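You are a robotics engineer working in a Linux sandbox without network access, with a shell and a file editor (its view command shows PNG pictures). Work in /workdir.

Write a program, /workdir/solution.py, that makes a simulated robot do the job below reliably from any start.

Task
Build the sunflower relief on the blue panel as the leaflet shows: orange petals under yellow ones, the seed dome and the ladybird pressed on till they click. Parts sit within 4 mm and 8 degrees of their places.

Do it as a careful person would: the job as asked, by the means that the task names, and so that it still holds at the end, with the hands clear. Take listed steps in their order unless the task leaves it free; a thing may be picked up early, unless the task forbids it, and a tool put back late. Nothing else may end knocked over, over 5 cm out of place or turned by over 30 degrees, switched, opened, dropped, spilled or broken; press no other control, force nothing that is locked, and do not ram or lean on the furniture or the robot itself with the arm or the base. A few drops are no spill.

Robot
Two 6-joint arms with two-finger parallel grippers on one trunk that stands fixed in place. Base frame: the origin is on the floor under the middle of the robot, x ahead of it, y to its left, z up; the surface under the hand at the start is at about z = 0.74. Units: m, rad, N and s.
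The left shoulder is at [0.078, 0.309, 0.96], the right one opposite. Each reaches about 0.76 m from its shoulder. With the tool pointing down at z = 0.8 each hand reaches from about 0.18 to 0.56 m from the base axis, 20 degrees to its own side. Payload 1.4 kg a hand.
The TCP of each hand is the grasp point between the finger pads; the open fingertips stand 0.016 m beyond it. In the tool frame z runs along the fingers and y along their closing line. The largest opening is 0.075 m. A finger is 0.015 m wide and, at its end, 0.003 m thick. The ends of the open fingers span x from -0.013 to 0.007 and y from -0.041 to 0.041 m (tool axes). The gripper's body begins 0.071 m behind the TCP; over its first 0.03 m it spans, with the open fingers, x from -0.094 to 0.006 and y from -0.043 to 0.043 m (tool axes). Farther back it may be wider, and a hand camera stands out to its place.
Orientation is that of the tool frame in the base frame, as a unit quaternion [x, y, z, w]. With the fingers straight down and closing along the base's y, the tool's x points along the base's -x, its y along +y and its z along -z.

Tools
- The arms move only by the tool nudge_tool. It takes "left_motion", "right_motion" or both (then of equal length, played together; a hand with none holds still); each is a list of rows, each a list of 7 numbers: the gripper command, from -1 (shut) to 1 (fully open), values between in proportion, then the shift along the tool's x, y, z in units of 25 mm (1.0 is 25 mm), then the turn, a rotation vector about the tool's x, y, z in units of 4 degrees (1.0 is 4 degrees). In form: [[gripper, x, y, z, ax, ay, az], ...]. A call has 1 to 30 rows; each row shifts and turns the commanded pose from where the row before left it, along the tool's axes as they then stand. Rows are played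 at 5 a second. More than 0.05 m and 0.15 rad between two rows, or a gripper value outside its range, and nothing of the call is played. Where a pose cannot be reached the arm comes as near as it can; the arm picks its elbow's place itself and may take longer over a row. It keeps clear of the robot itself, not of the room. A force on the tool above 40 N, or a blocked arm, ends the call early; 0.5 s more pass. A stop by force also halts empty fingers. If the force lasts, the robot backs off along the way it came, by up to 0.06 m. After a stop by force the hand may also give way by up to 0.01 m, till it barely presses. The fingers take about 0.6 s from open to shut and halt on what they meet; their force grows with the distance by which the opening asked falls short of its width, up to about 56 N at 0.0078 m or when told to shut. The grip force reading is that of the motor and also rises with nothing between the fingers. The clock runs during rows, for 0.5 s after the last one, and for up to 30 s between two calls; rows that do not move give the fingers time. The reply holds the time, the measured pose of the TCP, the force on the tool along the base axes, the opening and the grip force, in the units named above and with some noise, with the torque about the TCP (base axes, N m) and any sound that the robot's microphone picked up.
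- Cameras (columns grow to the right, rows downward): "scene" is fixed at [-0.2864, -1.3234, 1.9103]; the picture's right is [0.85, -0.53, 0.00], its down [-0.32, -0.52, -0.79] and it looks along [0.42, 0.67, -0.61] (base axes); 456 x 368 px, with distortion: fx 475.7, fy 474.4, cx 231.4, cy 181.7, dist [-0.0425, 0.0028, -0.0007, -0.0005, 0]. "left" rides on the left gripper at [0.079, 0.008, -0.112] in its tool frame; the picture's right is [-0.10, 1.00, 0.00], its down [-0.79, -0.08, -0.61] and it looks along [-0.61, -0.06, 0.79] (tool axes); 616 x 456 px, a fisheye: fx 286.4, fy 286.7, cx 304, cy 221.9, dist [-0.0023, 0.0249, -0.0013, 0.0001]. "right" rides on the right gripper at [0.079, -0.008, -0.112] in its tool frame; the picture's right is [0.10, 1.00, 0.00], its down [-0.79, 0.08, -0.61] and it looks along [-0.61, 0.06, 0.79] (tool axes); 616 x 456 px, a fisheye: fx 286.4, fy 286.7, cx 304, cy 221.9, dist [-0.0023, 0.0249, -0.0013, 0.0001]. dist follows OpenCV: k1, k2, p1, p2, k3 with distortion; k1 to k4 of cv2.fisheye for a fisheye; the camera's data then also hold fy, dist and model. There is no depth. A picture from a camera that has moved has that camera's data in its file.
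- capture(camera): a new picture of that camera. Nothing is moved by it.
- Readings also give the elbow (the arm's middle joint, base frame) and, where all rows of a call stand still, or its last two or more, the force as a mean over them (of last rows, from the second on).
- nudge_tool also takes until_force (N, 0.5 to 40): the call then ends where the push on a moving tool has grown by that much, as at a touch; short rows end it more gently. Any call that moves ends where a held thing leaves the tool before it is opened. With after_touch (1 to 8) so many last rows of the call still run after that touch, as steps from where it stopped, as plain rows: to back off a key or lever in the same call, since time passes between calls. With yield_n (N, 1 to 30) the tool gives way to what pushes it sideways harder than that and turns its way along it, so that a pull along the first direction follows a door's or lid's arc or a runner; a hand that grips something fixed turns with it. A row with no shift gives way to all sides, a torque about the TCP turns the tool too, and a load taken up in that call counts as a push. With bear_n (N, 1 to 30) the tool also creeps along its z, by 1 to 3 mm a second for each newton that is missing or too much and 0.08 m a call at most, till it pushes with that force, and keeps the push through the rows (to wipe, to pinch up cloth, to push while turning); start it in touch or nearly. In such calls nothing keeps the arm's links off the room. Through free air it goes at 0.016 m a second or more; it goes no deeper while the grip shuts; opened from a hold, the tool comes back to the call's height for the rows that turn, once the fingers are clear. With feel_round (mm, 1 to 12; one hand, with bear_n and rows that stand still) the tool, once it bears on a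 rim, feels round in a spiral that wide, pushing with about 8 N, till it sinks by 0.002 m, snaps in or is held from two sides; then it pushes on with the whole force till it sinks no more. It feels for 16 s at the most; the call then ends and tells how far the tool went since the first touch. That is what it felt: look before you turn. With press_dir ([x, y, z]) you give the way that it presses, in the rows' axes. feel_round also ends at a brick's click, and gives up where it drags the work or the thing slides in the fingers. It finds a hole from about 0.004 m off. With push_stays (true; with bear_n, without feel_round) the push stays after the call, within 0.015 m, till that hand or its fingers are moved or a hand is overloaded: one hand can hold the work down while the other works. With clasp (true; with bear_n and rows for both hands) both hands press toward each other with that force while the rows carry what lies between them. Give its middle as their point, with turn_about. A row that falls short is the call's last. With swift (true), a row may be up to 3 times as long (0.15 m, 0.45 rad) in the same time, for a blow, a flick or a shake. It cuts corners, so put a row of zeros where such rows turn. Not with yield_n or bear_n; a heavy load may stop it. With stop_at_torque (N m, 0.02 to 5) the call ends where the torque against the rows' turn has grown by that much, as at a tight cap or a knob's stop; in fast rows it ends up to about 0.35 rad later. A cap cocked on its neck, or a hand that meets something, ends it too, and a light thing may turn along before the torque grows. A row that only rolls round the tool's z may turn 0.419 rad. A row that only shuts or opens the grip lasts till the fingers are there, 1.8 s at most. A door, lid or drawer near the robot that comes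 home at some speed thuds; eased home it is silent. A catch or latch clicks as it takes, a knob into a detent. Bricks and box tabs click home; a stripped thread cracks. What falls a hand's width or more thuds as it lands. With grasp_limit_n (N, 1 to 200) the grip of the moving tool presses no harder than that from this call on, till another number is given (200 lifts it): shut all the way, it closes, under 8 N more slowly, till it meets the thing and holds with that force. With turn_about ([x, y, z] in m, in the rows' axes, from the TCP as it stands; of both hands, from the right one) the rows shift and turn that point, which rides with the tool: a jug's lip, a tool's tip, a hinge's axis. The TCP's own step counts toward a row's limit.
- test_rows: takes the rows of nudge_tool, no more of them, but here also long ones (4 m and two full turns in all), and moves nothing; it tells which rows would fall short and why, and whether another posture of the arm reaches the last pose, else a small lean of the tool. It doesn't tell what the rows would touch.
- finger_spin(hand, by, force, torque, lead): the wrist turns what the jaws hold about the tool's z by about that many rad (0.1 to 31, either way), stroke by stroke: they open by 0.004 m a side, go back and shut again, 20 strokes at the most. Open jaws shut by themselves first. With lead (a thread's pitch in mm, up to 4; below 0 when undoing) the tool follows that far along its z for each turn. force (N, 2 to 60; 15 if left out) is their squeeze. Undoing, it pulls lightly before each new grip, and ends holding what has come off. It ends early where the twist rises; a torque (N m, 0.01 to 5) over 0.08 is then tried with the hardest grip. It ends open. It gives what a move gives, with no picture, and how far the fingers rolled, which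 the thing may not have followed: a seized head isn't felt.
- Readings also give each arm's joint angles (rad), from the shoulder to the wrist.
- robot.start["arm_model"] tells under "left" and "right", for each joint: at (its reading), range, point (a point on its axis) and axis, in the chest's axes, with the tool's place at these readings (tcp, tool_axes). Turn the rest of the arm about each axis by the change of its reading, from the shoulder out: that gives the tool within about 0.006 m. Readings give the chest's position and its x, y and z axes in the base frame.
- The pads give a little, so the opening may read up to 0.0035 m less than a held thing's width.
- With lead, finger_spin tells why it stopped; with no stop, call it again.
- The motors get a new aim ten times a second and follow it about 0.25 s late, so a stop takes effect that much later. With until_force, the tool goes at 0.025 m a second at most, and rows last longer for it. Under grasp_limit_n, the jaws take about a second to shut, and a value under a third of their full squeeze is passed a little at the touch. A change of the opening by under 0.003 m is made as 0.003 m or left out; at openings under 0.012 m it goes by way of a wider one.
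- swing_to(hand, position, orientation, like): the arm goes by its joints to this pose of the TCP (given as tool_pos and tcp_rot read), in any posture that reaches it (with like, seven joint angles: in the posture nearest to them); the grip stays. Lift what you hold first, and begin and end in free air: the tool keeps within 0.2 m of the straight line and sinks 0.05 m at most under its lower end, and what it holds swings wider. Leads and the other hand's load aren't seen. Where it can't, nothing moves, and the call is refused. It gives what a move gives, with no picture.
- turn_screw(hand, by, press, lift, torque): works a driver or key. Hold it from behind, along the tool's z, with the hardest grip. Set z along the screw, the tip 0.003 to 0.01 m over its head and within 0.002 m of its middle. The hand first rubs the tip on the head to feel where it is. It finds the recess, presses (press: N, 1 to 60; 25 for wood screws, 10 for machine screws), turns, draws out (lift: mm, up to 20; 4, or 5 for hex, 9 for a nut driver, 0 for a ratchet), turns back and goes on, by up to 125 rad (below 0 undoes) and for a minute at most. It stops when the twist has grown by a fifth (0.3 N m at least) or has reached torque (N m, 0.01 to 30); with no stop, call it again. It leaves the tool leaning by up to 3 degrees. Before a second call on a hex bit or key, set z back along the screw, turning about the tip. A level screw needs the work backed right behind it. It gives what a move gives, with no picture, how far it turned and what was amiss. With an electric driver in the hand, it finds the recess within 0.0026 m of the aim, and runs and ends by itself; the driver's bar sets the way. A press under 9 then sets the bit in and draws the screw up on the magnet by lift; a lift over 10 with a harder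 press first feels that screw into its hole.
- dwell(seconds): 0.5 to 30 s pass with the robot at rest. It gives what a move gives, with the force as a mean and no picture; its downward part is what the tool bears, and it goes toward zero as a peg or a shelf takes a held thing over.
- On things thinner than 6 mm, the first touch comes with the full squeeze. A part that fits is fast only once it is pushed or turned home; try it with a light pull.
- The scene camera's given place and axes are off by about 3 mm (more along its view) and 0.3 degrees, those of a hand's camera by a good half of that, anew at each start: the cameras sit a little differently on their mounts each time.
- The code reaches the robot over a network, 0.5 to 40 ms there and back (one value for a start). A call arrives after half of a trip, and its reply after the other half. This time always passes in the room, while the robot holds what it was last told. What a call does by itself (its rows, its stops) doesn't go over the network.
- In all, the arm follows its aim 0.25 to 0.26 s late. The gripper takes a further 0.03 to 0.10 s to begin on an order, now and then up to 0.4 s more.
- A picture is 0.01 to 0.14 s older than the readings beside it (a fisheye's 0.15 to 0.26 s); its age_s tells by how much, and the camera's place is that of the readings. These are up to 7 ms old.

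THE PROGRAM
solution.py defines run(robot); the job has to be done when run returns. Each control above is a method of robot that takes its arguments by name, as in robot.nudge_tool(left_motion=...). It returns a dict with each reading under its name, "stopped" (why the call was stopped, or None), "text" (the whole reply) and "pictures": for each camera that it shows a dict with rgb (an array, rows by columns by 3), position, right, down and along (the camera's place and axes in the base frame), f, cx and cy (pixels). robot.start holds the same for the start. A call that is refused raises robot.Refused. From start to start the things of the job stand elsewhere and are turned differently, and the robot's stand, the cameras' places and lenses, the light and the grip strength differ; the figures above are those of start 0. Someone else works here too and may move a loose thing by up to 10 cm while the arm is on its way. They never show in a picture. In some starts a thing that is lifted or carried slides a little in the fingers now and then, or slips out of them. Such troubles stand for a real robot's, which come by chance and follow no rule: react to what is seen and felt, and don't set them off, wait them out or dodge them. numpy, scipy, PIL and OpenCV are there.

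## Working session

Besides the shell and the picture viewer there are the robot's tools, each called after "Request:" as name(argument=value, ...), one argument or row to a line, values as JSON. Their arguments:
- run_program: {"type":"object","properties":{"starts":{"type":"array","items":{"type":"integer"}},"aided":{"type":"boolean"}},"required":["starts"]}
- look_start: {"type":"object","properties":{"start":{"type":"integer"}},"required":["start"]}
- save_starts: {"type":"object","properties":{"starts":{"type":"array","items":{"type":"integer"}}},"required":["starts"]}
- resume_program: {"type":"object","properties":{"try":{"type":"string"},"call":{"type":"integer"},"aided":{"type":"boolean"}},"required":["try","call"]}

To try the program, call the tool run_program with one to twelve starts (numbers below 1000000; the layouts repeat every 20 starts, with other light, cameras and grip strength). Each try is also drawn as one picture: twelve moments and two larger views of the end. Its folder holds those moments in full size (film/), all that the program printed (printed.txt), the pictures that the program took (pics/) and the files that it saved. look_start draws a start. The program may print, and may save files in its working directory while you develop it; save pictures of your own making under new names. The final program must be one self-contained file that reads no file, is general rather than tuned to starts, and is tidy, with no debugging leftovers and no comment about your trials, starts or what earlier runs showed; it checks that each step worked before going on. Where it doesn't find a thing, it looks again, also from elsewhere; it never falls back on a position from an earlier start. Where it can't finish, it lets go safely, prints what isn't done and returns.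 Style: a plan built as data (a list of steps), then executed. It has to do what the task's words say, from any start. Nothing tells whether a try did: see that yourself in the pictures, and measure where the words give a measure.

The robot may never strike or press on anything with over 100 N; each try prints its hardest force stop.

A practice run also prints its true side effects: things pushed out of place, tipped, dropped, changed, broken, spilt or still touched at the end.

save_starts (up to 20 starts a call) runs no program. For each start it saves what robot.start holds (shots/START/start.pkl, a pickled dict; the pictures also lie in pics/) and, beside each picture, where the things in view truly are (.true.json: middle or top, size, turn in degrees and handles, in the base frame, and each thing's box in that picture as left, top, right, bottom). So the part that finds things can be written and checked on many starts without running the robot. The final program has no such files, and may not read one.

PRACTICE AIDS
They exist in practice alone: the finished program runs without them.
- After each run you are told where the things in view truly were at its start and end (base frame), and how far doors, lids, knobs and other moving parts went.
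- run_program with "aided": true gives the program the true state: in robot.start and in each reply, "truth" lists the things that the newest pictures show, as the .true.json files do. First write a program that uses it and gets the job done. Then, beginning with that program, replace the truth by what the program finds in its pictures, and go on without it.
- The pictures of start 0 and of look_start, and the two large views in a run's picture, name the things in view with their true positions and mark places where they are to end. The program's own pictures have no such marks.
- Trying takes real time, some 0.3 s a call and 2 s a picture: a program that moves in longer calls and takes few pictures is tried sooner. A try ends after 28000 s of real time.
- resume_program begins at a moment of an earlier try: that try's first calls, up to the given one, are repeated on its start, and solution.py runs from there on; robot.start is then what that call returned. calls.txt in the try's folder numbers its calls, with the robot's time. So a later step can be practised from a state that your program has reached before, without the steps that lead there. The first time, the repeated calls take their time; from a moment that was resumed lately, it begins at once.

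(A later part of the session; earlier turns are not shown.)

View /workdir/v/m_scene.png

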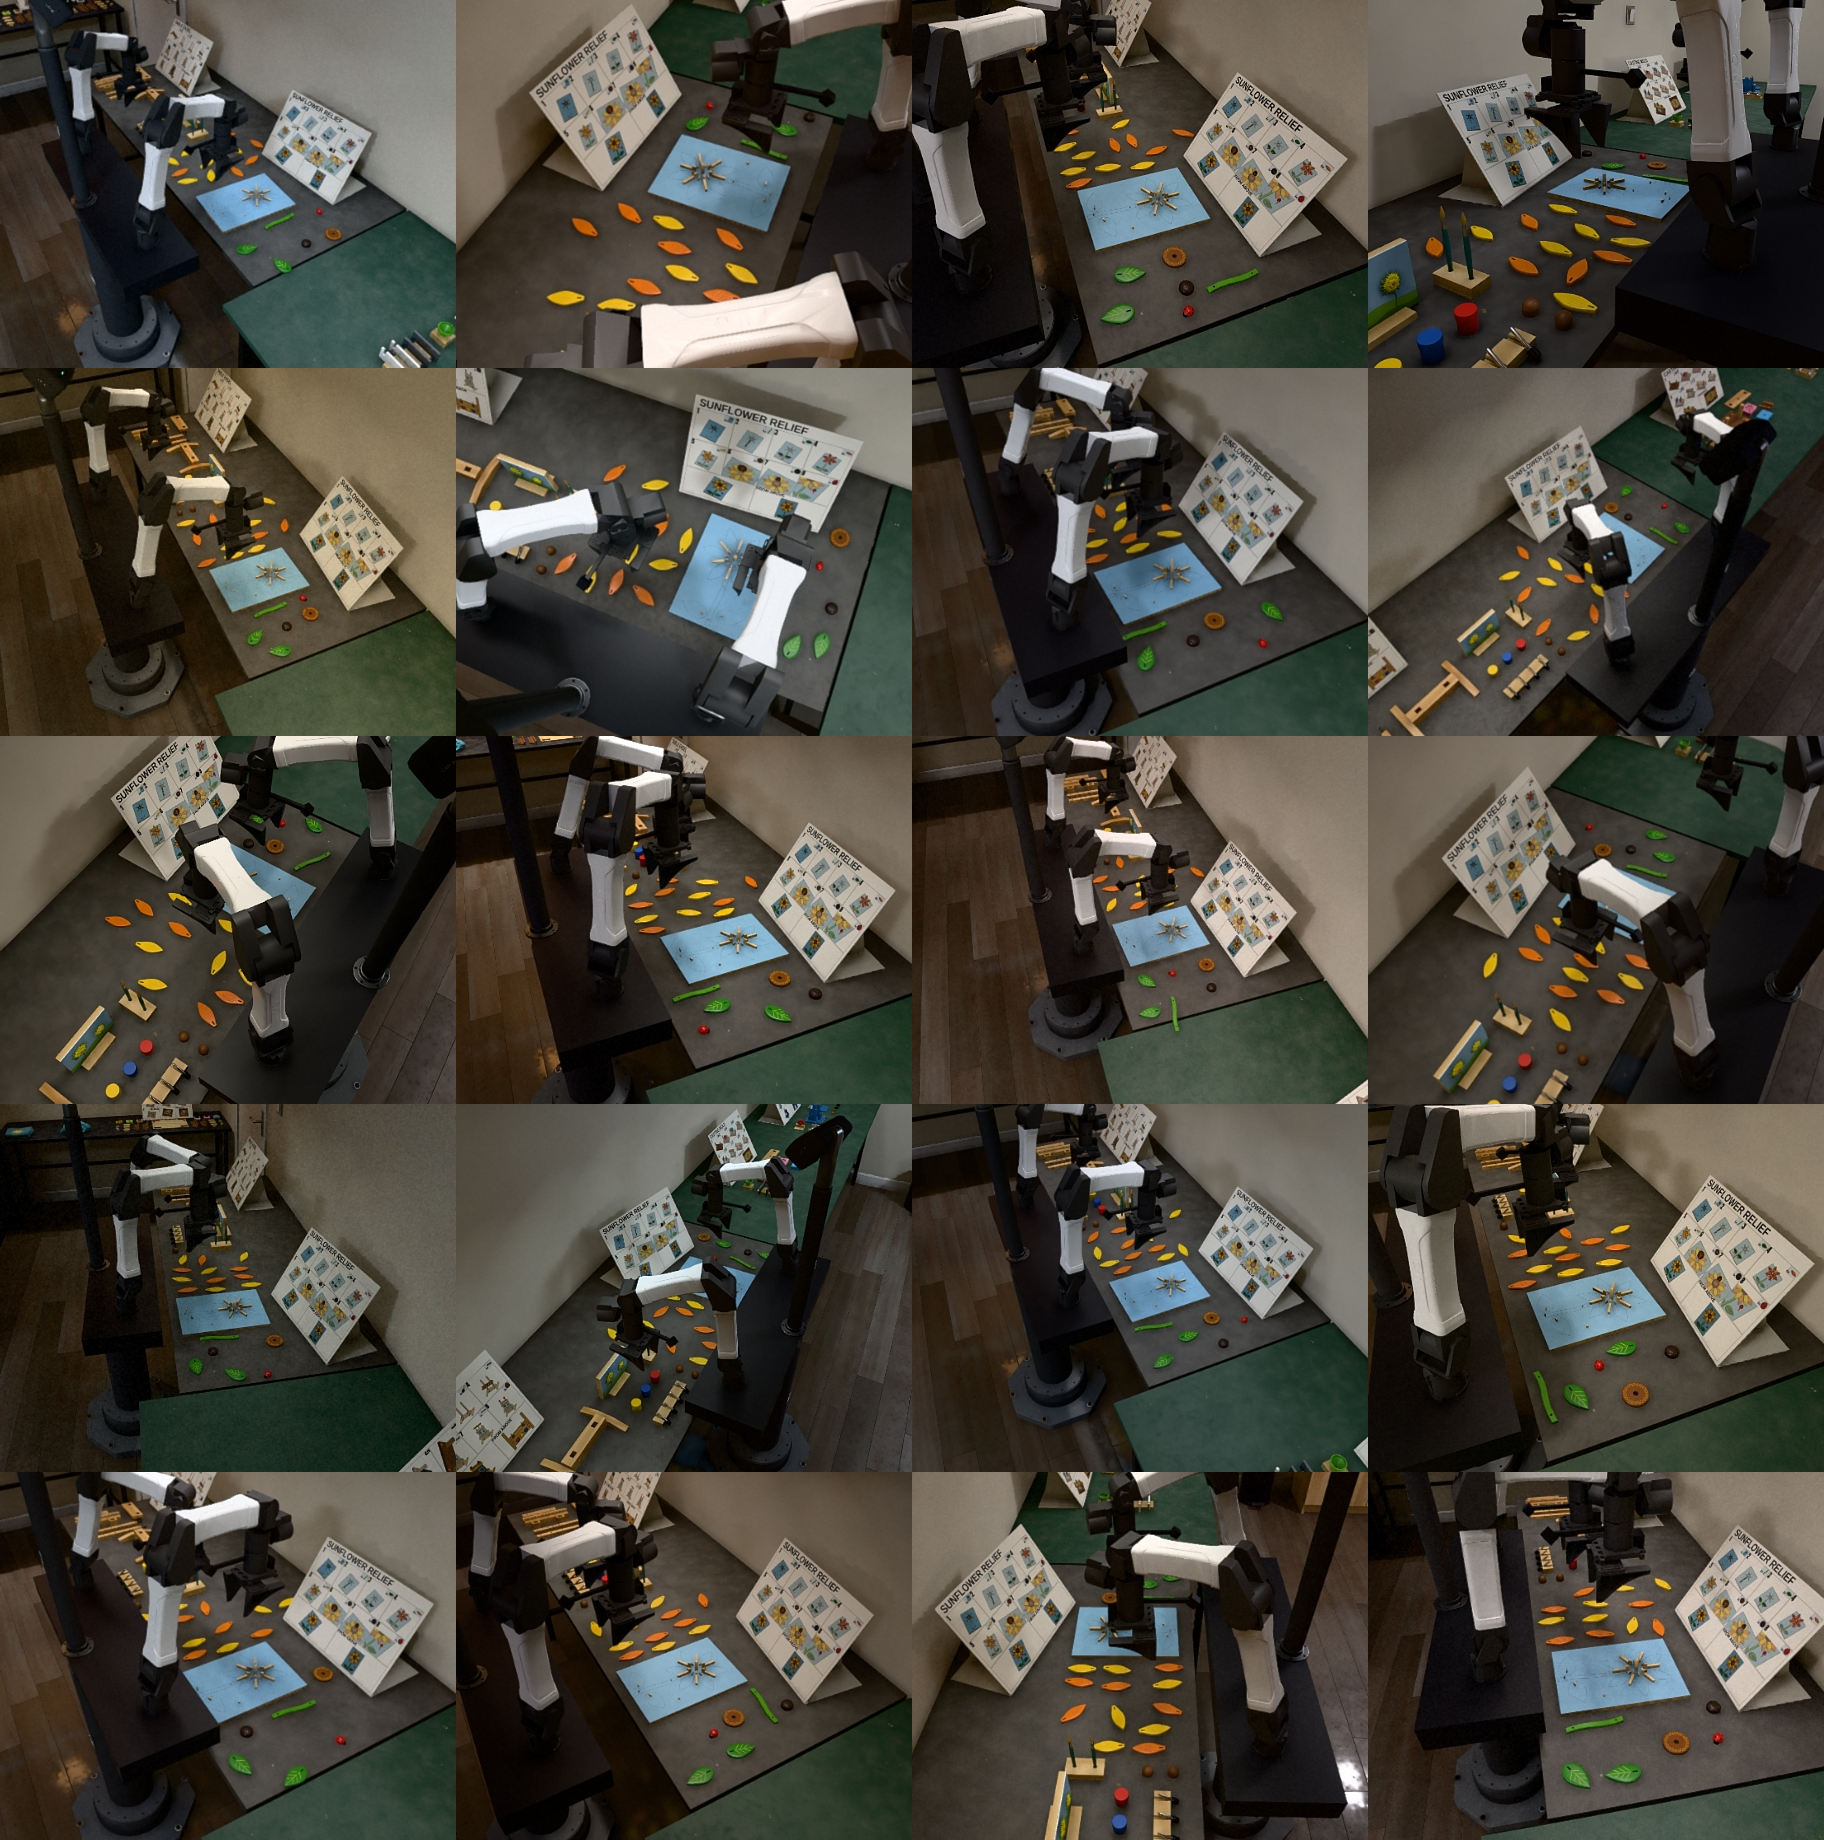

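View /workdir/v/m_right0.png

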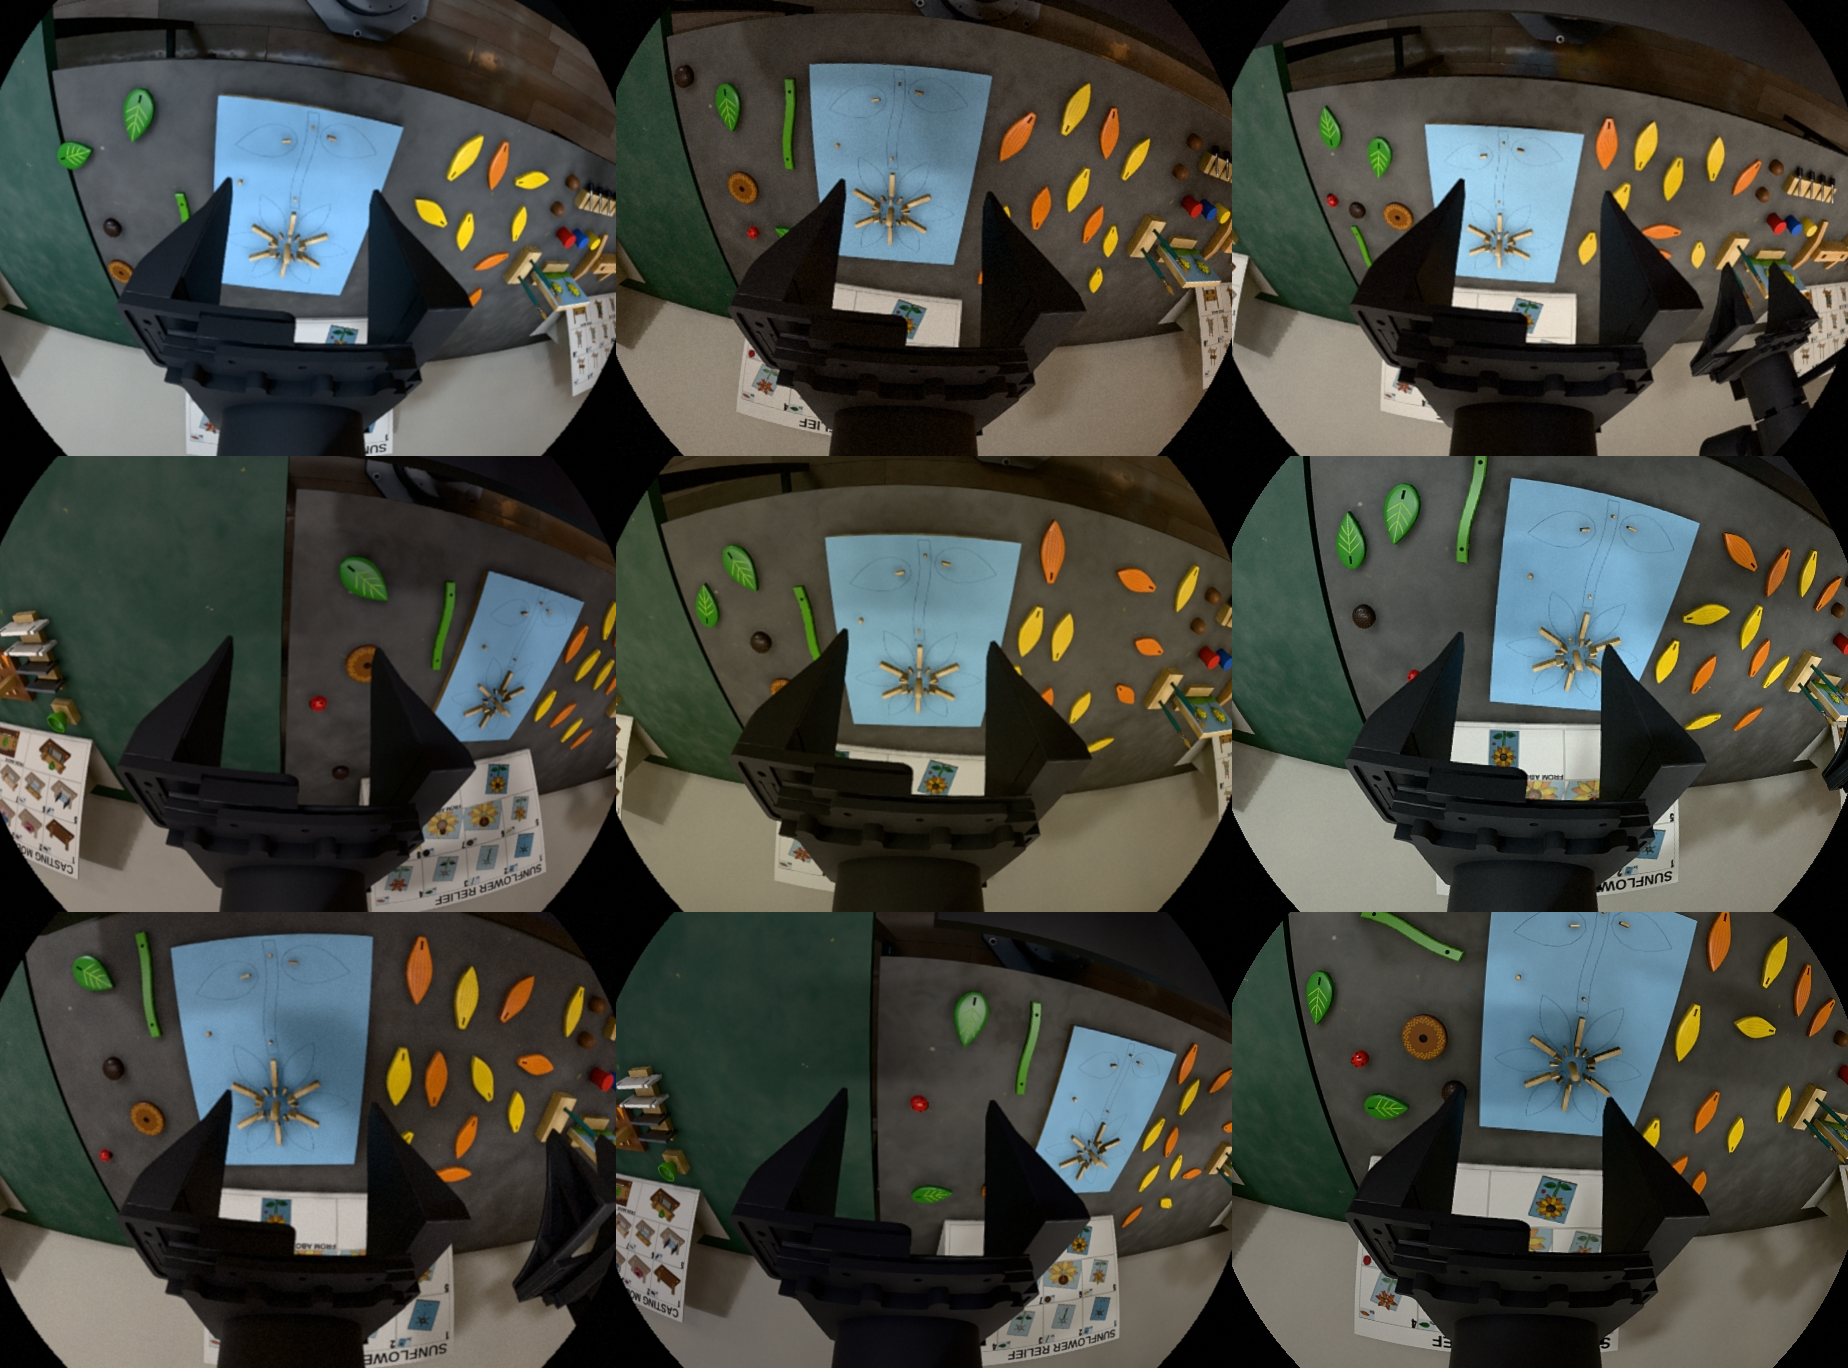

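```bash
cd /workdir; cat > tab.py <<'E'
import json,glob,numpy as np
names=set()
for i in range(20):
    T={}
    for c in ['scene','right','left']:
        for t in json.load(open(f'shots/{i}/pics/000_{c}.true.json'))['things']:
            T[(t['name'],tuple(t['centre']))]=t
    s=''
    for (n,c),t in T.items():
        names.add((n,tuple(t['size']),tuple(sorted(t.keys()))))
        s+=f"{n.split()[0][:2]}{n.split()[-1][:2]}({c[0]:.2f},{c[1]:.2f},{t['yaw']:.0f}) "
    print(i,s)
for n in sorted(names): print(n)
E
python3 tab.py; python3 -c "
import cv2,scipy,numpy,PIL;print(cv2.__version__,scipy.__version__,numpy.__version__)"; python3 -c "import matplotlib" ; python3 -c "import mujoco"; free -g; which gcc g++
```

```text
0 blpa(0.49,-0.19,-93) orpe(0.57,-0.01,-85) orpe(0.68,0.23,-175) orpe(0.56,0.21,-59) orpe(0.37,0.10,8) orpe(0.67,0.02,17) orpe(0.76,0.11,-81) yepe(0.37,0.04,159) yepe(0.38,0.19,105) yepe(0.47,0.02,-119) yepe(0.50,0.10,17) yepe(0.47,0.22,-159) grle(0.36,-0.40,-18) grle(0.42,-0.52,102) flst(0.54,-0.35,-86) seri(0.66,-0.50,119) 
1 blpa(0.41,-0.18,-89) orpe(0.33,-0.03,-22) orpe(0.44,0.05,-173) orpe(0.46,0.16,-179) orpe(0.29,0.12,13) orpe(0.66,0.08,-13) orpe(0.58,0.00,-21) yepe(0.27,0.05,169) yepe(0.32,0.19,167) yepe(0.48,-0.01,-180) yepe(0.40,0.10,-1) yepe(0.49,0.23,23) yepe(0.60,0.25,22) grle(0.31,-0.43,1) grle(0.55,-0.36,-125) flst(0.34,-0.33,85) 
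2 blpa(0.47,-0.12,-91) orpe(0.33,0.02,6) orpe(0.48,0.17,-88) orpe(0.54,0.17,92) orpe(0.72,0.15,135) orpe(0.60,0.09,-169) orpe(0.34,0.30,-20) yepe(0.32,0.08,177) yepe(0.32,0.21,-166) yepe(0.43,0.06,-10) yepe(0.37,0.15,4) yepe(0.53,0.03,0) yepe(0.54,0.28,24) grle(0.37,-0.32,-14) grle(0.31,-0.41,178) flst(0.58,-0.42,93) 
3 blpa(0.41,-0.09,-91) orpe(0.34,0.07,-8) orpe(0.31,0.28,-79) orpe(0.41,0.32,167) orpe(0.28,0.21,2) orpe(0.60,0.35,147) orpe(0.51,0.17,149) yepe(0.28,0.14,-160) yepe(0.27,0.36,-1) yepe(0.38,0.14,-22) yepe(0.39,0.23,-8) yepe(0.48,0.08,-3) yepe(0.56,0.26,164) grle(0.29,-0.35,56) grle(0.52,-0.26,-150) flst(0.35,-0.23,98) 
4 blpa(0.51,-0.28,-90) orpe(0.73,-0.05,-121) orpe(0.48,0.11,-101) orpe(0.37,0.02,-98) orpe(0.36,-0.12,-172) orpe(0.61,-0.06,-180) orpe(0.59,0.11,57) yepe(0.47,-0.07,-178) yepe(0.36,0.13,-2) yepe(0.47,-0.12,-5) yepe(0.62,0.02,177) yepe(0.57,-0.13,6) yepe(0.74,0.13,125) grle(0.38,-0.51,27) grle(0.43,-0.59,163) flst(0.48,-0.42,-85) 
5 blpa(0.39,-0.23,-91) orpe(0.25,-0.04,-112) orpe(0.56,0.19,151) orpe(0.25,0.20,159) orpe(0.26,0.04,-2) orpe(0.46,-0.01,177) orpe(0.41,0.10,-173) yepe(0.36,0.04,5) yepe(0.24,0.12,13) yepe(0.35,-0.06,110) yepe(0.43,0.17,167) yepe(0.44,-0.09,1) yepe(0.57,0.06,-61) grle(0.28,-0.46,-14) grle(0.30,-0.53,178) flst(0.27,-0.38,-96) 
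6 blpa(0.36,-0.17,-88) orpe(0.23,-0.01,2) orpe(0.37,0.04,-173) orpe(0.33,0.21,89) orpe(0.24,0.14,152) orpe(0.55,0.12,92) orpe(0.47,0.12,-3) yepe(0.26,0.06,-179) yepe(0.23,0.26,-2) yepe(0.37,-0.02,2) yepe(0.36,0.11,-141) yepe(0.49,0.00,-26) yepe(0.41,0.21,-155) grle(0.22,-0.41,55) grle(0.60,-0.41,-80) flst(0.25,-0.33,-88) 
7 blpa(0.41,-0.12,-90) orpe(0.26,0.03,-2) orpe(0.43,0.10,-163) orpe(0.37,0.33,96) orpe(0.27,0.17,-41) orpe(0.67,0.14,167) orpe(0.52,0.28,100) yepe(0.32,0.08,176) yepe(0.26,0.27,59) yepe(0.42,0.03,-9) yepe(0.50,0.18,20) yepe(0.53,0.10,173) yepe(0.62,0.25,-115) grle(0.27,-0.38,-5) grle(0.57,-0.39,101) flst(0.30,-0.29,-87) 
8 blpa(0.36,-0.12,-91) orpe(0.22,0.03,2) orpe(0.59,0.11,168) orpe(0.26,0.28,-21) orpe(0.23,0.20,11) orpe(0.46,0.11,-3) orpe(0.63,0.19,-161) yepe(0.21,0.13,170) yepe(0.31,0.14,-83) yepe(0.35,0.03,-1) yepe(0.42,0.28,-157) yepe(0.53,0.03,3) yepe(0.50,0.20,-163) grle(0.50,-0.37,92) grle(0.33,-0.45,-18) flst(0.27,-0.32,153) 
9 blpa(0.43,-0.13,-89) orpe(0.27,0.02,-15) orpe(0.28,0.17,167) orpe(0.42,0.28,-26) orpe(0.38,0.21,-169) orpe(0.54,0.08,-176) orpe(0.68,0.16,88) yepe(0.27,0.09,4) yepe(0.28,0.27,-132) yepe(0.41,0.07,-30) yepe(0.48,0.15,177) yepe(0.51,0.03,10) yepe(0.54,0.22,155) grle(0.32,-0.34,-177) grle(0.44,-0.42,-62) flst(0.29,-0.28,-88) 
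10 blpa(0.36,-0.23,-87) orpe(0.21,0.15,17) orpe(0.32,-0.05,-164) orpe(0.33,0.24,-96) orpe(0.25,0.08,-12) orpe(0.63,0.07,-67) orpe(0.50,0.11,-171) yepe(0.22,-0.01,51) yepe(0.37,0.01,177) yepe(0.42,-0.07,170) yepe(0.38,0.09,-127) yepe(0.53,0.20,-35) yepe(0.48,0.03,-18) grle(0.24,-0.42,-54) grle(0.21,-0.55,175) flst(0.29,-0.57,168) 
11 blpa(0.46,-0.12,-90) orpe(0.32,0.04,-4) orpe(0.44,0.11,177) orpe(0.45,0.22,-171) orpe(0.33,0.17,2) orpe(0.60,0.09,152) orpe(0.59,0.16,0) yepe(0.30,0.11,174) yepe(0.41,0.29,161) yepe(0.45,0.04,-24) yepe(0.45,0.16,0) yepe(0.56,0.03,2) yepe(0.67,0.25,106) grle(0.42,-0.36,9) grle(0.48,-0.44,-167) flst(0.44,-0.28,-79) 
12 blpa(0.39,-0.22,-89) orpe(0.28,-0.06,4) orpe(0.40,-0.01,-172) orpe(0.37,0.16,75) orpe(0.27,0.09,-15) orpe(0.51,-0.01,162) orpe(0.51,0.06,-3) yepe(0.26,0.02,160) yepe(0.28,0.17,-110) yepe(0.39,-0.08,-5) yepe(0.38,0.06,-153) yepe(0.53,-0.07,-5) yepe(0.55,0.15,60) grle(0.37,-0.55,139) grle(0.26,-0.49,-86) flst(0.35,-0.37,-94) 
13 blpa(0.35,-0.23,-90) orpe(0.46,0.03,73) orpe(0.38,-0.01,176) orpe(0.35,0.17,134) orpe(0.27,0.04,-164) orpe(0.58,0.05,177) orpe(0.21,0.11,2) yepe(0.23,-0.04,9) yepe(0.22,0.19,-169) yepe(0.36,-0.06,-6) yepe(0.56,0.21,-25) yepe(0.47,-0.07,1) yepe(0.48,0.12,173) grle(0.21,-0.49,1) grle(0.41,-0.49,3) flst(0.28,-0.40,76) 
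14 blpa(0.40,-0.27,-89) orpe(0.32,-0.11,11) orpe(0.39,-0.05,-169) orpe(0.40,0.13,-178) orpe(0.28,0.13,41) orpe(0.40,0.03,27) orpe(0.49,-0.04,5) yepe(0.28,-0.06,178) yepe(0.26,0.02,78) yepe(0.59,-0.09,87) yepe(0.67,0.14,28) yepe(0.51,-0.11,6) yepe(0.49,0.04,-82) grle(0.40,-0.51,-5) grle(0.27,-0.57,-162) flst(0.31,-0.42,-100) 
15 blpa(0.42,-0.08,-88) orpe(0.26,0.07,-2) orpe(0.41,0.16,179) orpe(0.45,0.29,98) orpe(0.28,0.23,9) orpe(0.58,0.15,169) orpe(0.52,0.21,-4) yepe(0.32,0.13,-178) yepe(0.29,0.31,129) yepe(0.40,0.08,-3) yepe(0.39,0.21,2) yepe(0.53,0.09,-11) yepe(0.63,0.25,15) grle(0.42,-0.24,177) grle(0.29,-0.33,-71) flst(0.23,-0.30,-177) 
16 blpa(0.33,-0.23,-90) orpe(0.27,-0.07,1) orpe(0.41,0.01,-162) orpe(0.31,0.12,168) orpe(0.23,0.06,8) orpe(0.51,-0.08,-5) orpe(0.41,0.13,73) yepe(0.29,-0.02,179) yepe(0.32,0.18,173) yepe(0.57,0.04,-52) yepe(0.21,0.18,-50) yepe(0.38,-0.09,3) yepe(0.67,0.02,-170) grle(0.19,-0.48,-77) grle(0.29,-0.57,-166) flst(0.41,-0.40,-95) 
17 blpa(0.48,-0.17,-90) orpe(0.39,-0.01,-3) orpe(0.50,0.03,179) orpe(0.43,0.24,-3) orpe(0.59,0.11,-173) orpe(0.61,0.05,175) orpe(0.73,0.12,73) yepe(0.38,0.04,178) yepe(0.35,0.16,-92) yepe(0.50,-0.02,-3) yepe(0.47,0.13,-122) yepe(0.64,-0.01,1) yepe(0.58,0.19,-150) grle(0.48,-0.46,-16) grle(0.35,-0.48,-177) flst(0.62,-0.37,-6) 
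18 blpa(0.40,-0.18,-89) orpe(0.27,-0.03,2) orpe(0.41,0.04,-175) orpe(0.52,0.14,-134) orpe(0.27,0.12,-19) orpe(0.51,0.03,174) orpe(0.32,0.24,3) yepe(0.27,0.03,-169) yepe(0.30,0.18,-171) yepe(0.41,-0.02,171) yepe(0.40,0.15,113) yepe(0.51,-0.02,0) yepe(0.42,0.24,4) grle(0.34,-0.42,3) grle(0.25,-0.47,-176) flst(0.32,-0.35,91) 
19 blpa(0.36,-0.24,-90) orpe(0.23,-0.08,2) orpe(0.34,-0.07,165) orpe(0.34,0.15,24) orpe(0.23,0.07,-4) orpe(0.52,-0.08,-92) orpe(0.50,0.05,-3) yepe(0.35,0.01,-172) yepe(0.21,0.02,-174) yepe(0.45,-0.05,-114) yepe(0.36,0.08,-18) yepe(0.60,0.15,112) yepe(0.46,0.15,165) grle(0.30,-0.53,177) grle(0.21,-0.52,-55) flst(0.27,-0.39,94) 
('blue relief panel', (0.22, 0.31, 0.046), ('box', 'centre', 'foot_top_z', 'name', 'size', 'tilt', 'yaw'))
('flower stem', (0.019, 0.132, 0.008), ('box', 'centre', 'foot_top_z', 'name', 'size', 'tilt', 'yaw'))
('flower stem', (0.019, 0.132, 0.008), ('centre', 'foot_top_z', 'name', 'size', 'tilt', 'yaw'))
('green leaf', (0.073, 0.042, 0.009), ('box', 'centre', 'foot_top_z', 'name', 'size', 'tilt', 'yaw'))
('green leaf', (0.073, 0.042, 0.009), ('centre', 'foot_top_z', 'name', 'size', 'tilt', 'yaw'))
('orange petal', (0.08, 0.031, 0.009), ('box', 'centre', 'foot_top_z', 'name', 'size', 'tilt', 'yaw'))
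('orange petal', (0.08, 0.031, 0.009), ('centre', 'foot_top_z', 'name', 'size', 'tilt', 'yaw'))
('seed ring', (0.058, 0.058, 0.008), ('box', 'centre', 'foot_top_z', 'name', 'size', 'tilt', 'yaw'))
('yellow petal', (0.08, 0.031, 0.009), ('box', 'centre', 'foot_top_z', 'name', 'size', 'tilt', 'yaw'))
('yellow petal', (0.08, 0.031, 0.009), ('centre', 'foot_top_z', 'name', 'size', 'tilt', 'yaw'))
4.12.0 1.16.1 2.3.5
               total        used        free      shared  buff/cache   available
Mem:               3           0           3           0           0           3
Swap:              0           0           0Traceback (most recent call last):
  File "<string>", line 1, in <module>
    import matplotlib
ModuleNotFoundError: No module named 'matplotlib'
which: no gcc in (/usr/local/sbin:/usr/local/bin:/usr/sbin:/usr/bin:/sbin:/bin)
which: no g++ in (/usr/local/sbin:/usr/local/bin:/usr/sbin:/usr/bin:/sbin:/bin)
```

```bash
cd /workdir; cat > solution.py <<'E'
import numpy as np, time, pickle
from scipy.spatial.transform import Rotation as Ro
def pose(yaw=0,pitch=0):
    base=np.array([[-1,0,0],[0,1,0],[0,0,-1.]])
    return Ro.from_euler('z',yaw,degrees=True).as_matrix()@Ro.from_euler('y',-pitch,degrees=True).as_matrix()@base
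def run(robot):
    log=[]
    def show(tag,r):
        print('==',tag,time.time()-t0,list(r.keys()),list(r.get('pictures',{}).keys())); print(r['text']); log.append((tag,r))
    t0=time.time()
    print(robot.start.get('truth'))
    print([a for a in dir(robot) if not a.startswith('_')])
    def go(p,yaw=0,pitch=0):
        try:
            r=robot.swing_to(hand='right',position=list(p),orientation=list(Ro.from_matrix(pose(yaw,pitch)).as_quat()))
            show(f'swing {p} {yaw} {pitch}',r)
        except robot.Refused as e: print('refused',p,e)
        r=robot.capture(camera='right'); show('cap',r)
    r=robot.nudge_tool(right_motion=[[1,0,0,0,0,0,0]]); show('nudge0',r)
    r=robot.nudge_tool(right_motion=[[1,0,0,0,0,0,0]]); show('nudge0',r)
    r=robot.nudge_tool(right_motion=[[1,0,0,-1,0,0,0]]); show('nudge up',r)
    r=robot.test_rows(right_motion=[[1,-10,0,0,0,0,0]]); show('test',r)
    go([0.50,-0.2,1.05],0,50)
    go([0.53,-0.25,1.02],0,60)
    go([0.53,-0.15,1.02],0,60)
    go([0.50,-0.2,0.95],0,50)
    go([0.40,-0.2,0.86],0,0)
    go([0.46,-0.2,0.83],0,0)
    go([0.42,-0.2,0.80],0,0)
    go([0.36,-0.2,0.80],0,0)
    r=robot.dwell(seconds=1); show('dwell',r)
    pickle.dump(log,open('log.pkl','wb'))
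E
```

```text
(no output)
```

Request:
run_program(
  starts=[6],
  aided=true,
)

```text
start 6: the program ran to its end; ended at 11 s after 21 calls; force stops 0; side effects: none; picture: runs/003_start6/film.png
truly, at the start (base frame, m): blue relief panel middle [0.362, -0.175, 0.763], turned -88.0 degrees; orange petal middle [0.235, -0.012, 0.745], turned 2.0 degrees; orange petal middle [0.372, 0.038, 0.745], turned -173.0 degrees; orange petal middle [0.329, 0.21, 0.744], turned 89.0 degrees; orange petal middle [0.241, 0.136, 0.744], turned 152.0 degrees; orange petal middle [0.546, 0.124, 0.744], turned 92.0 degrees; orange petal middle [0.467, 0.121, 0.745], turned -3.0 degrees; yellow petal middle [0.257, 0.056, 0.745], turned -179.0 degrees; yellow petal middle [0.234, 0.257, 0.744], turned -2.0 degrees; yellow petal middle [0.373, -0.016, 0.745], turned 2.0 degrees; yellow petal middle [0.364, 0.114, 0.744], turned -141.0 degrees; yellow petal middle [0.494, 0.002, 0.744], turned -26.0 degrees; yellow petal middle [0.414, 0.206, 0.744], turned -155.0 degrees; green leaf middle [0.224, -0.409, 0.744], turned 55.0 degrees; green leaf middle [0.605, -0.413, 0.744], turned -80.0 degrees; flower stem middle [0.252, -0.329, 0.744], turned -88.0 degrees
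truly, at the end (base frame, m): blue relief panel middle [0.362, -0.176, 0.763], turned -88.0 degrees; orange petal middle [0.235, -0.012, 0.745], turned 2.0 degrees; orange petal middle [0.372, 0.038, 0.745], turned -173.0 degrees; orange petal middle [0.329, 0.21, 0.744], turned 89.0 degrees; orange petal middle [0.241, 0.136, 0.744], turned 152.0 degrees; orange petal middle [0.546, 0.124, 0.744], turned 92.0 degrees; orange petal middle [0.467, 0.121, 0.745], turned -3.0 degrees; yellow petal middle [0.257, 0.056, 0.745], turned -179.0 degrees; yellow petal middle [0.234, 0.257, 0.744], turned -2.0 degrees; yellow petal middle [0.373, -0.016, 0.745], turned 2.0 degrees; yellow petal middle [0.364, 0.114, 0.744], turned -141.0 degrees; yellow petal middle [0.494, 0.002, 0.744], turned -26.0 degrees; yellow petal middle [0.414, 0.206, 0.744], turned -155.0 degrees; green leaf middle [0.224, -0.409, 0.744], turned 55.0 degrees; green leaf middle [0.605, -0.413, 0.744], turned -80.0 degrees; flower stem middle [0.252, -0.329, 0.744], turned -88.0 degrees
.116745948791504 ['stopped', 'text', 'taken', 'truth', 'pictures'] ['right']
taken
== swing [0.36, -0.2, 0.8] 0 0 9.406531810760498 ['stopped', 'text', 'time', 'left_tool_pos', 'left_tcp_rot', 'left_ft_force', 'left_torque', 'left_width', 'left_grasp_force', 'left_joint angles', 'left_elbow', 'right_tool_pos', 'right_tcp_rot', 'right_ft_force', 'right_torque', 'right_width', 'right_grasp_force', 'right_joint angles', 'right_elbow', 'chest position', 'chest axes', 'truth', 'pictures'] []
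time: 9.7
left_tool_pos: [0.325, 0.0844, 0.9559]
left_tcp_rot: [-0.001, 1.0, 0.002, 0.003]
left_ft_force: [0.1, -0.2, 0.6]
left_torque: [-0.02, 0.01, -0.01]
left_width: 0.0749
left_grasp_force: 0.0
left_joint angles: [0.613, 0.403, 0.0, 1.433, 1.302, 1.578, 0.613]
left_elbow: [0.161, 0.2288, 1.2031]
right_tool_pos: [0.3601, -0.2013, 0.7986]
right_tcp_rot: [-0.001, 1.0, -0.002, -0.004]
right_ft_force: [4.8, 0.7, -1.0]
right_torque: [0.0, 0.07, 0.01]
right_width: 0.0749
right_grasp_force: 0.0
right_joint angles: [0.279, 0.541, 0.0, 1.895, 0.714, 1.571, 0.278]
right_elbow: [0.2099, -0.257, 1.186]
chest position: [-0.0001, -0.0001, 0.96]
chest axes: [[1.0, 0.0, 0.0], [0.0, 1.0, 0.0], [0.0, 0.0, 1.0]]
== cap 10.191305160522461 ['stopped', 'text', 'taken', 'truth', 'pictures'] ['right']
taken
== dwell 10.55642294883728 ['stopped', 'text', 'time', 'left_tool_pos', 'left_tcp_rot', 'left_ft_force', 'left_mean force', 'left_torque', 'left_width', 'left_grasp_force', 'left_joint angles', 'left_elbow', 'right_tool_pos', 'right_tcp_rot', 'right_ft_force', 'right_mean force', 'right_torque', 'right_width', 'right_grasp_force', 'right_joint angles', 'right_elbow', 'chest position', 'chest axes', 'truth', 'pictures'] []
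time: 11.2
left_tool_pos: [0.3251, 0.0845, 0.9558]
left_tcp_rot: [-0.001, 1.0, 0.002, 0.003]
left_ft_force: [0.2, -1.2, 0.4]
left_mean force: [0.15, -0.05, -0.07]
left_torque: [0.02, -0.02, -0.02]
left_width: 0.0749
left_grasp_force: 0.0
left_joint angles: [0.611, 0.403, 0.0, 1.433, 1.302, 1.578, 0.613]
left_elbow: [0.161, 0.2288, 1.2031]
right_tool_pos: [0.3588, -0.2021, 0.798]
right_tcp_rot: [-0.001, 1.0, -0.002, -0.007]
right_ft_force: [2.4, 0.5, 0.8]
right_mean force: [1.73, 0.13, -0.57]
right_torque: [-0.04, 0.02, 0.03]
right_width: 0.0749
right_grasp_force: 0.0
right_joint angles: [0.279, 0.541, 0.0, 1.899, 0.716, 1.571, 0.278]
right_elbow: [0.2099, -0.257, 1.186]
chest position: [-0.0001, -0.0001, 0.96]
chest axes: [[1.0, 0.0, 0.0], [0.0, 1.0, 0.0], [0.0, 0.0, 1.0]]
```

```bash
cd /workdir; ls -la runs/003_start6 runs/003_start6/pics runs/003_start6/film; cat runs/003_start6/calls.txt; grep -v '^left_\|^chest\|elbow' runs/003_start6/printed.txt | cut -c1-400 | head -120
```

```text
runs/003_start6:
total 7656
drwxr-xr-x 4 agent agent    4096 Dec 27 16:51 .
drwxr-xr-x 4 agent agent    4096 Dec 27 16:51 ..
-rw-r--r-- 1 agent agent     366 Jan  1  1970 calls.txt
drwxr-xr-x 2 agent agent    4096 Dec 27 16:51 film
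-rw-r--r-- 1 agent agent  973278 Jan  1  1970 film.png
-rw-r--r-- 1 agent agent 6816943 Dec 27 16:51 log.pkl
drwxr-xr-x 2 agent agent    4096 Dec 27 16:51 pics
-rw-r--r-- 1 agent agent   17391 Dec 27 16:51 printed.txt
-rw-r--r-- 1 agent agent    1502 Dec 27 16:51 solution.py

runs/003_start6/film:
total 2536
drwxr-xr-x 2 agent agent   4096 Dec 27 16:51 .
drwxr-xr-x 4 agent agent   4096 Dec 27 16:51 ..
-rw-r--r-- 1 agent agent 222054 Jan  1  1970 00_0s.png
-rw-r--r-- 1 agent agent 222054 Jan  1  1970 01_0s.png
-rw-r--r-- 1 agent agent 207770 Jan  1  1970 02_6s.png
-rw-r--r-- 1 agent agent 207770 Jan  1  1970 03_6s.png
-rw-r--r-- 1 agent agent 207770 Jan  1  1970 04_6s.png
-rw-r--r-- 1 agent agent 207770 Jan  1  1970 05_6s.png
-rw-r--r-- 1 agent agent 209174 Jan  1  1970 06_11s.png
-rw-r--r-- 1 agent agent 209174 Jan  1  1970 07_11s.png
-rw-r--r-- 1 agent agent 209174 Jan  1  1970 08_11s.png
-rw-r--r-- 1 agent agent 209174 Jan  1  1970 09_11s.png
-rw-r--r-- 1 agent agent 223144 Jan  1  1970 10_11s.png
-rw-r--r-- 1 agent agent 223144 Jan  1  1970 11_11s.png

runs/003_start6/pics:
total 4252
drwxr-xr-x 2 agent agent   4096 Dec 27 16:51 .
drwxr-xr-x 4 agent agent   4096 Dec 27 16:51 ..
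-rw-r--r-- 1 agent agent    274 Jan  1  1970 000_left.json
-rw-r--r-- 1 agent agent 417352 Jan  1  1970 000_left.png
-rw-r--r-- 1 agent agent    275 Jan  1  1970 000_right.json
-rw-r--r-- 1 agent agent 402961 Jan  1  1970 000_right.png
-rw-r--r-- 1 agent agent    277 Jan  1  1970 000_scene.json
-rw-r--r-- 1 agent agent 224646 Jan  1  1970 000_scene.png
-rw-r--r-- 1 agent agent    275 Jan  1  1970 006_right.json
-rw-r--r-- 1 agent agent 404457 Jan  1  1970 006_right.png
-rw-r--r-- 1 agent agent    276 Jan  1  1970 008_right.json
-rw-r--r-- 1 agent agent 400892 Jan  1  1970 008_right.png
-rw-r--r-- 1 agent agent    277 Jan  1  1970 010_right.json
-rw-r--r-- 1 agent agent 404751 Jan  1  1970 010_right.png
-rw-r--r-- 1 agent agent    274 Jan  1  1970 013_right.json
-rw-r--r-- 1 agent agent 404928 Jan  1  1970 013_right.png
-rw-r--r-- 1 agent agent    276 Jan  1  1970 015_right.json
-rw-r--r-- 1 agent agent 404739 Jan  1  1970 015_right.png
-rw-r--r-- 1 agent agent    276 Jan  1  1970 017_right.json
-rw-r--r-- 1 agent agent 407203 Jan  1  1970 017_right.png
-rw-r--r-- 1 agent agent    275 Jan  1  1970 019_right.json
-rw-r--r-- 1 agent agent 411245 Jan  1  1970 019_right.png
-rw-r--r-- 1 agent agent    277 Jan  1  1970 021_right.json
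-rw-r--r-- 1 agent agent 402178 Jan  1  1970 021_right.png
1 0.7 s nudge_tool
2 1.4 s nudge_tool
3 2.2 s nudge_tool
4 2.2 s test_rows
5 3.2 s swing_to
6 3.2 s capture
7 4.1 s swing_to
8 4.1 s capture
9 5.0 s swing_to
10 5.0 s capture
11 5.8 s swing_to
12 5.8 s capture
13 6.9 s swing_to
14 6.9 s capture
15 7.8 s swing_to
16 7.8 s capture
17 8.7 s swing_to
18 8.7 s capture
19 9.7 s swing_to
20 9.7 s capture
21 11.2 s dwell
[{'name': 'blue relief panel', 'centre': [0.362, -0.175, 0.763], 'size': [0.22, 0.31, 0.046], 'yaw': -88.0, 'tilt': 0, 'foot_top_z': [0.74, 0.786]}, {'name': 'orange petal', 'centre': [0.235, -0.012, 0.745], 'size': [0.08, 0.031, 0.009], 'yaw': 2.0, 'tilt': 0, 'foot_top_z': [0.74, 0.749]}, {'name': 'orange petal', 'centre': [0.372, 0.038, 0.745], 'size': [0.08, 0.031, 0.009], 'yaw': -173.0, 'tilt'
['Refused', 'start']
time: 0.7
right_tool_pos: [0.3058, -0.1356, 0.9569]
right_tcp_rot: [0.0, 1.0, 0.006, 0.002]
right_ft_force: [0.0, -0.9, -0.3]
right_mean force: [0.11, 0.38, -0.01]
right_torque: [-0.01, -0.02, -0.02]
right_width: 0.0749
right_grasp_force: 0.1
right_joint angles: [0.511, 0.229, 0.0, 1.662, 1.243, 1.562, 0.513]
right joints allow a turn about the tool's z of: [1.571, -2.618]
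time: 1.4
right_tool_pos: [0.3059, -0.1356, 0.9569]
right_tcp_rot: [0.0, 1.0, 0.006, 0.002]
right_ft_force: [-0.7, 0.0, 0.3]
right_mean force: [0.08, -0.36, -0.01]
right_torque: [-0.02, -0.02, -0.03]
right_width: 0.0749
right_grasp_force: 0.1
right_joint angles: [0.511, 0.229, 0.0, 1.662, 1.243, 1.562, 0.513]
right joints allow a turn about the tool's z of: [1.571, -2.618]
time: 2.2
right_tool_pos: [0.3058, -0.1352, 0.979]
right_tcp_rot: [0.0, 1.0, 0.005, 0.001]
right_ft_force: [-1.0, -0.2, -0.9]
right_torque: [0.05, 0.0, 0.04]
right_width: 0.0749
right_grasp_force: 0.0
right_joint angles: [0.511, 0.227, 0.0, 1.574, 1.333, 1.562, 0.511]
right joints allow a turn about the tool's z of: [1.571, -2.618]
== test 0.9634947776794434 ['stopped', 'text', 'right hand would fall short', 'truth', 'pictures'] []
right hand would fall short: row 1 (row 1: joint 4 at its end (1 is at the shoulder); short by 0.14 m and 0.0 rad; no clear posture reaches the last pose from here; it does with the tool turned by [0.367, -0.367, 0.0] rad about the base axes)
time: 3.2
right_tool_pos: [0.502, -0.1984, 1.0484]
right_tcp_rot: [0.001, 0.906, 0.002, 0.423]
right_ft_force: [-3.4, 0.3, -1.3]
right_torque: [0.01, -0.03, -0.03]
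right_width: 0.0749
right_grasp_force: 0.0
right_joint angles: [0.286, 0.112, 0.0, 1.639, 0.536, 1.785, 0.19]
== cap 2.2233874797821045 ['stopped', 'text', 'taken', 'truth', 'pictures'] ['right']
taken
time: 4.1
right_tool_pos: [0.5308, -0.25, 1.0167]
right_tcp_rot: [0.0, 0.869, -0.003, 0.495]
right_ft_force: [-0.4, -0.5, -0.5]
right_torque: [0.03, 0.04, -0.1]
right_width: 0.0749
right_grasp_force: 0.1
right_joint angles: [0.145, 0.086, 0.0, 1.906, 0.12, 1.7, 0.072]
== cap 3.2844371795654297 ['stopped', 'text', 'taken', 'truth', 'pictures'] ['right']
taken
time: 5.0
right_tool_pos: [0.5297, -0.1495, 1.0217]
right_tcp_rot: [-0.002, 0.866, 0.001, 0.501]
right_ft_force: [-2.0, -1.6, -1.5]
right_torque: [0.04, -0.01, 0.09]
right_width: 0.0749
right_grasp_force: 0.0
right_joint angles: [0.407, 0.175, 0.0, 1.787, 0.166, 1.918, 0.209]
== cap 4.387145042419434 ['stopped', 'text', 'taken', 'truth', 'pictures'] ['right']
taken
time: 5.8
right_tool_pos: [0.501, -0.1997, 0.9488]
right_tcp_rot: [0.001, 0.907, -0.003, 0.422]
right_ft_force: [3.8, 1.4, 1.4]
right_torque: [-0.01, 0.06, -0.03]
right_width: 0.0749
right_grasp_force: 0.0
right_joint angles: [0.288, 0.162, 0.0, 1.981, 0.148, 1.794, 0.187]
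== cap 5.5776917934417725 ['stopped', 'text', 'taken', 'truth', 'pictures'] ['right']
taken
time: 6.9
right_tool_pos: [0.3997, -0.1994, 0.8611]
right_tcp_rot: [-0.001, 1.0, 0.0, 0.003]
right_ft_force: [0.1, 0.5, 0.0]
right_torque: [-0.06, 0.03, 0.04]
right_width: 0.0749
right_grasp_force: 0.0
right_joint angles: [0.258, 0.546, 0.0, 1.604, 0.986, 1.573, 0.255]
== cap 6.725134372711182 ['stopped', 'text', 'taken', 'truth', 'pictures'] ['right']
taken
time: 7.8
right_tool_pos: [0.4619, -0.1991, 0.8318]
right_tcp_rot: [-0.001, 1.0, 0.0, 0.005]
right_ft_force: [-6.0, -1.1, 0.0]
right_torque: [-0.04, -0.05, 0.01]
right_width: 0.0749
right_grasp_force: 0.0
right_joint angles: [0.223, 0.813, 0.0, 1.272, 1.045, 1.573, 0.222]
== cap 8.055135488510132 ['stopped', 'text', 'taken', 'truth', 'pictures'] ['right']
taken
time: 8.7
right_tool_pos: [0.4217, -0.2022, 0.799]
right_tcp_rot: [0.0, 1.0, -0.002, -0.002]
right_ft_force: [6.3, 0.9, -1.1]
right_torque: [-0.05, 0.08, -0.03]
right_width: 0.0749
right_grasp_force: 0.1
right_joint angles: [0.237, 0.726, 0.0, 1.574, 0.845, 1.573, 0.237]
== cap 9.116745948791504 ['stopped', 'text', 'taken', 'truth', 'pictures'] ['right']
taken
time: 9.7
right_tool_pos: [0.3601, -0.2013, 0.7986]
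right_tcp_rot: [-0.001, 1.0, -0.002, -0.004]
right_ft_force: [4.8, 0.7, -1.0]
right_torque: [0.0, 0.07, 0.01]
right_width: 0.0749
right_grasp_force: 0.0
right_joint angles: [0.279, 0.541, 0.0, 1.895, 0.714, 1.571, 0.278]
== cap 10.191305160522461 ['stopped', 'text', 'taken', 'truth', 'pictures'] ['right']
taken
time: 11.2
right_tool_pos: [0.3588, -0.2021, 0.798]
right_tcp_rot: [-0.001, 1.0, -0.002, -0.007]
right_ft_force: [2.4, 0.5, 0.8]
right_mean force: [1.73, 0.13, -0.57]
right_torque: [-0.04, 0.02, 0.03]
right_width: 0.0749
```

View /workdir/runs/003_start6/film.png

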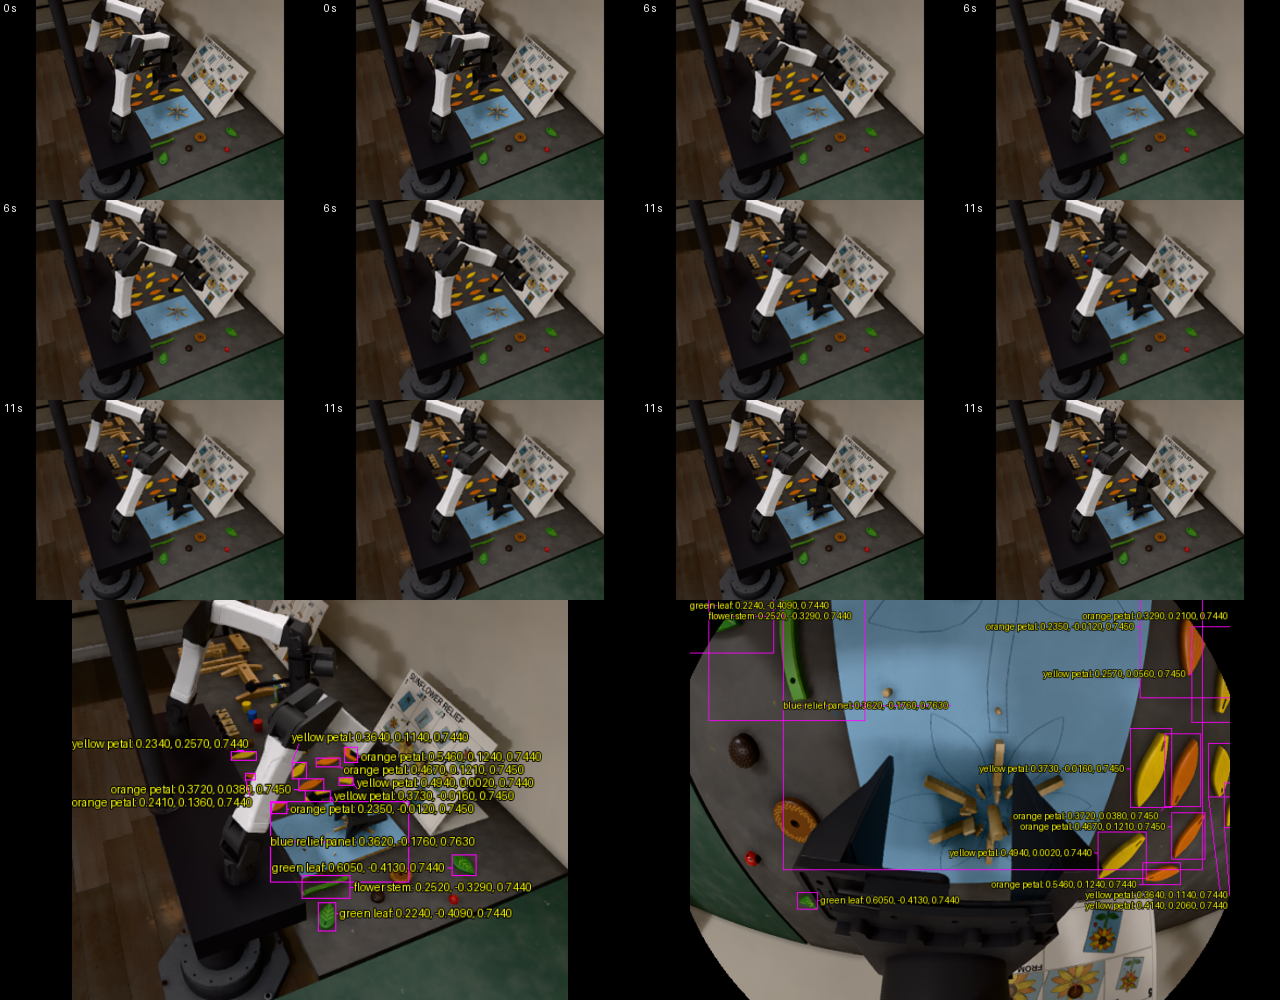

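```bash
cd /workdir; cat > up.py <<'E'
import sys,cv2,numpy as np
# up.py out scale [rot] files...
out,sc,rot=sys.argv[1],float(sys.argv[2]),int(sys.argv[3])
ims=[]
for f in sys.argv[4:]:
    crop=None
    if ':' in f: f,c=f.split(':'); crop=[int(x) for x in c.split(',')]
    im=cv2.imread(f)
    if crop: im=im[crop[1]:crop[3],crop[0]:crop[2]]
    if rot: im=im[::-1,::-1]
    ims.append(cv2.resize(im,None,fx=sc,fy=sc,interpolation=cv2.INTER_CUBIC))
n=2 if len(ims)<=4 else 3
if len(ims)==1:n=1
while len(ims)%n: ims.append(ims[0]*0)
cv2.imwrite(out,np.vstack([np.hstack(ims[i:i+n]) for i in range(0,len(ims),n)]))
E
P=runs/003_start6/pics; python3 up.py v/a.png 1.5 1 $P/006_right.png $P/008_right.png $P/010_right.png $P/013_right.png;  python3 up.py v/b.png 1.5 0 $P/015_right.png $P/017_right.png $P/019_right.png $P/021_right.png
```

```text
(no output)
```

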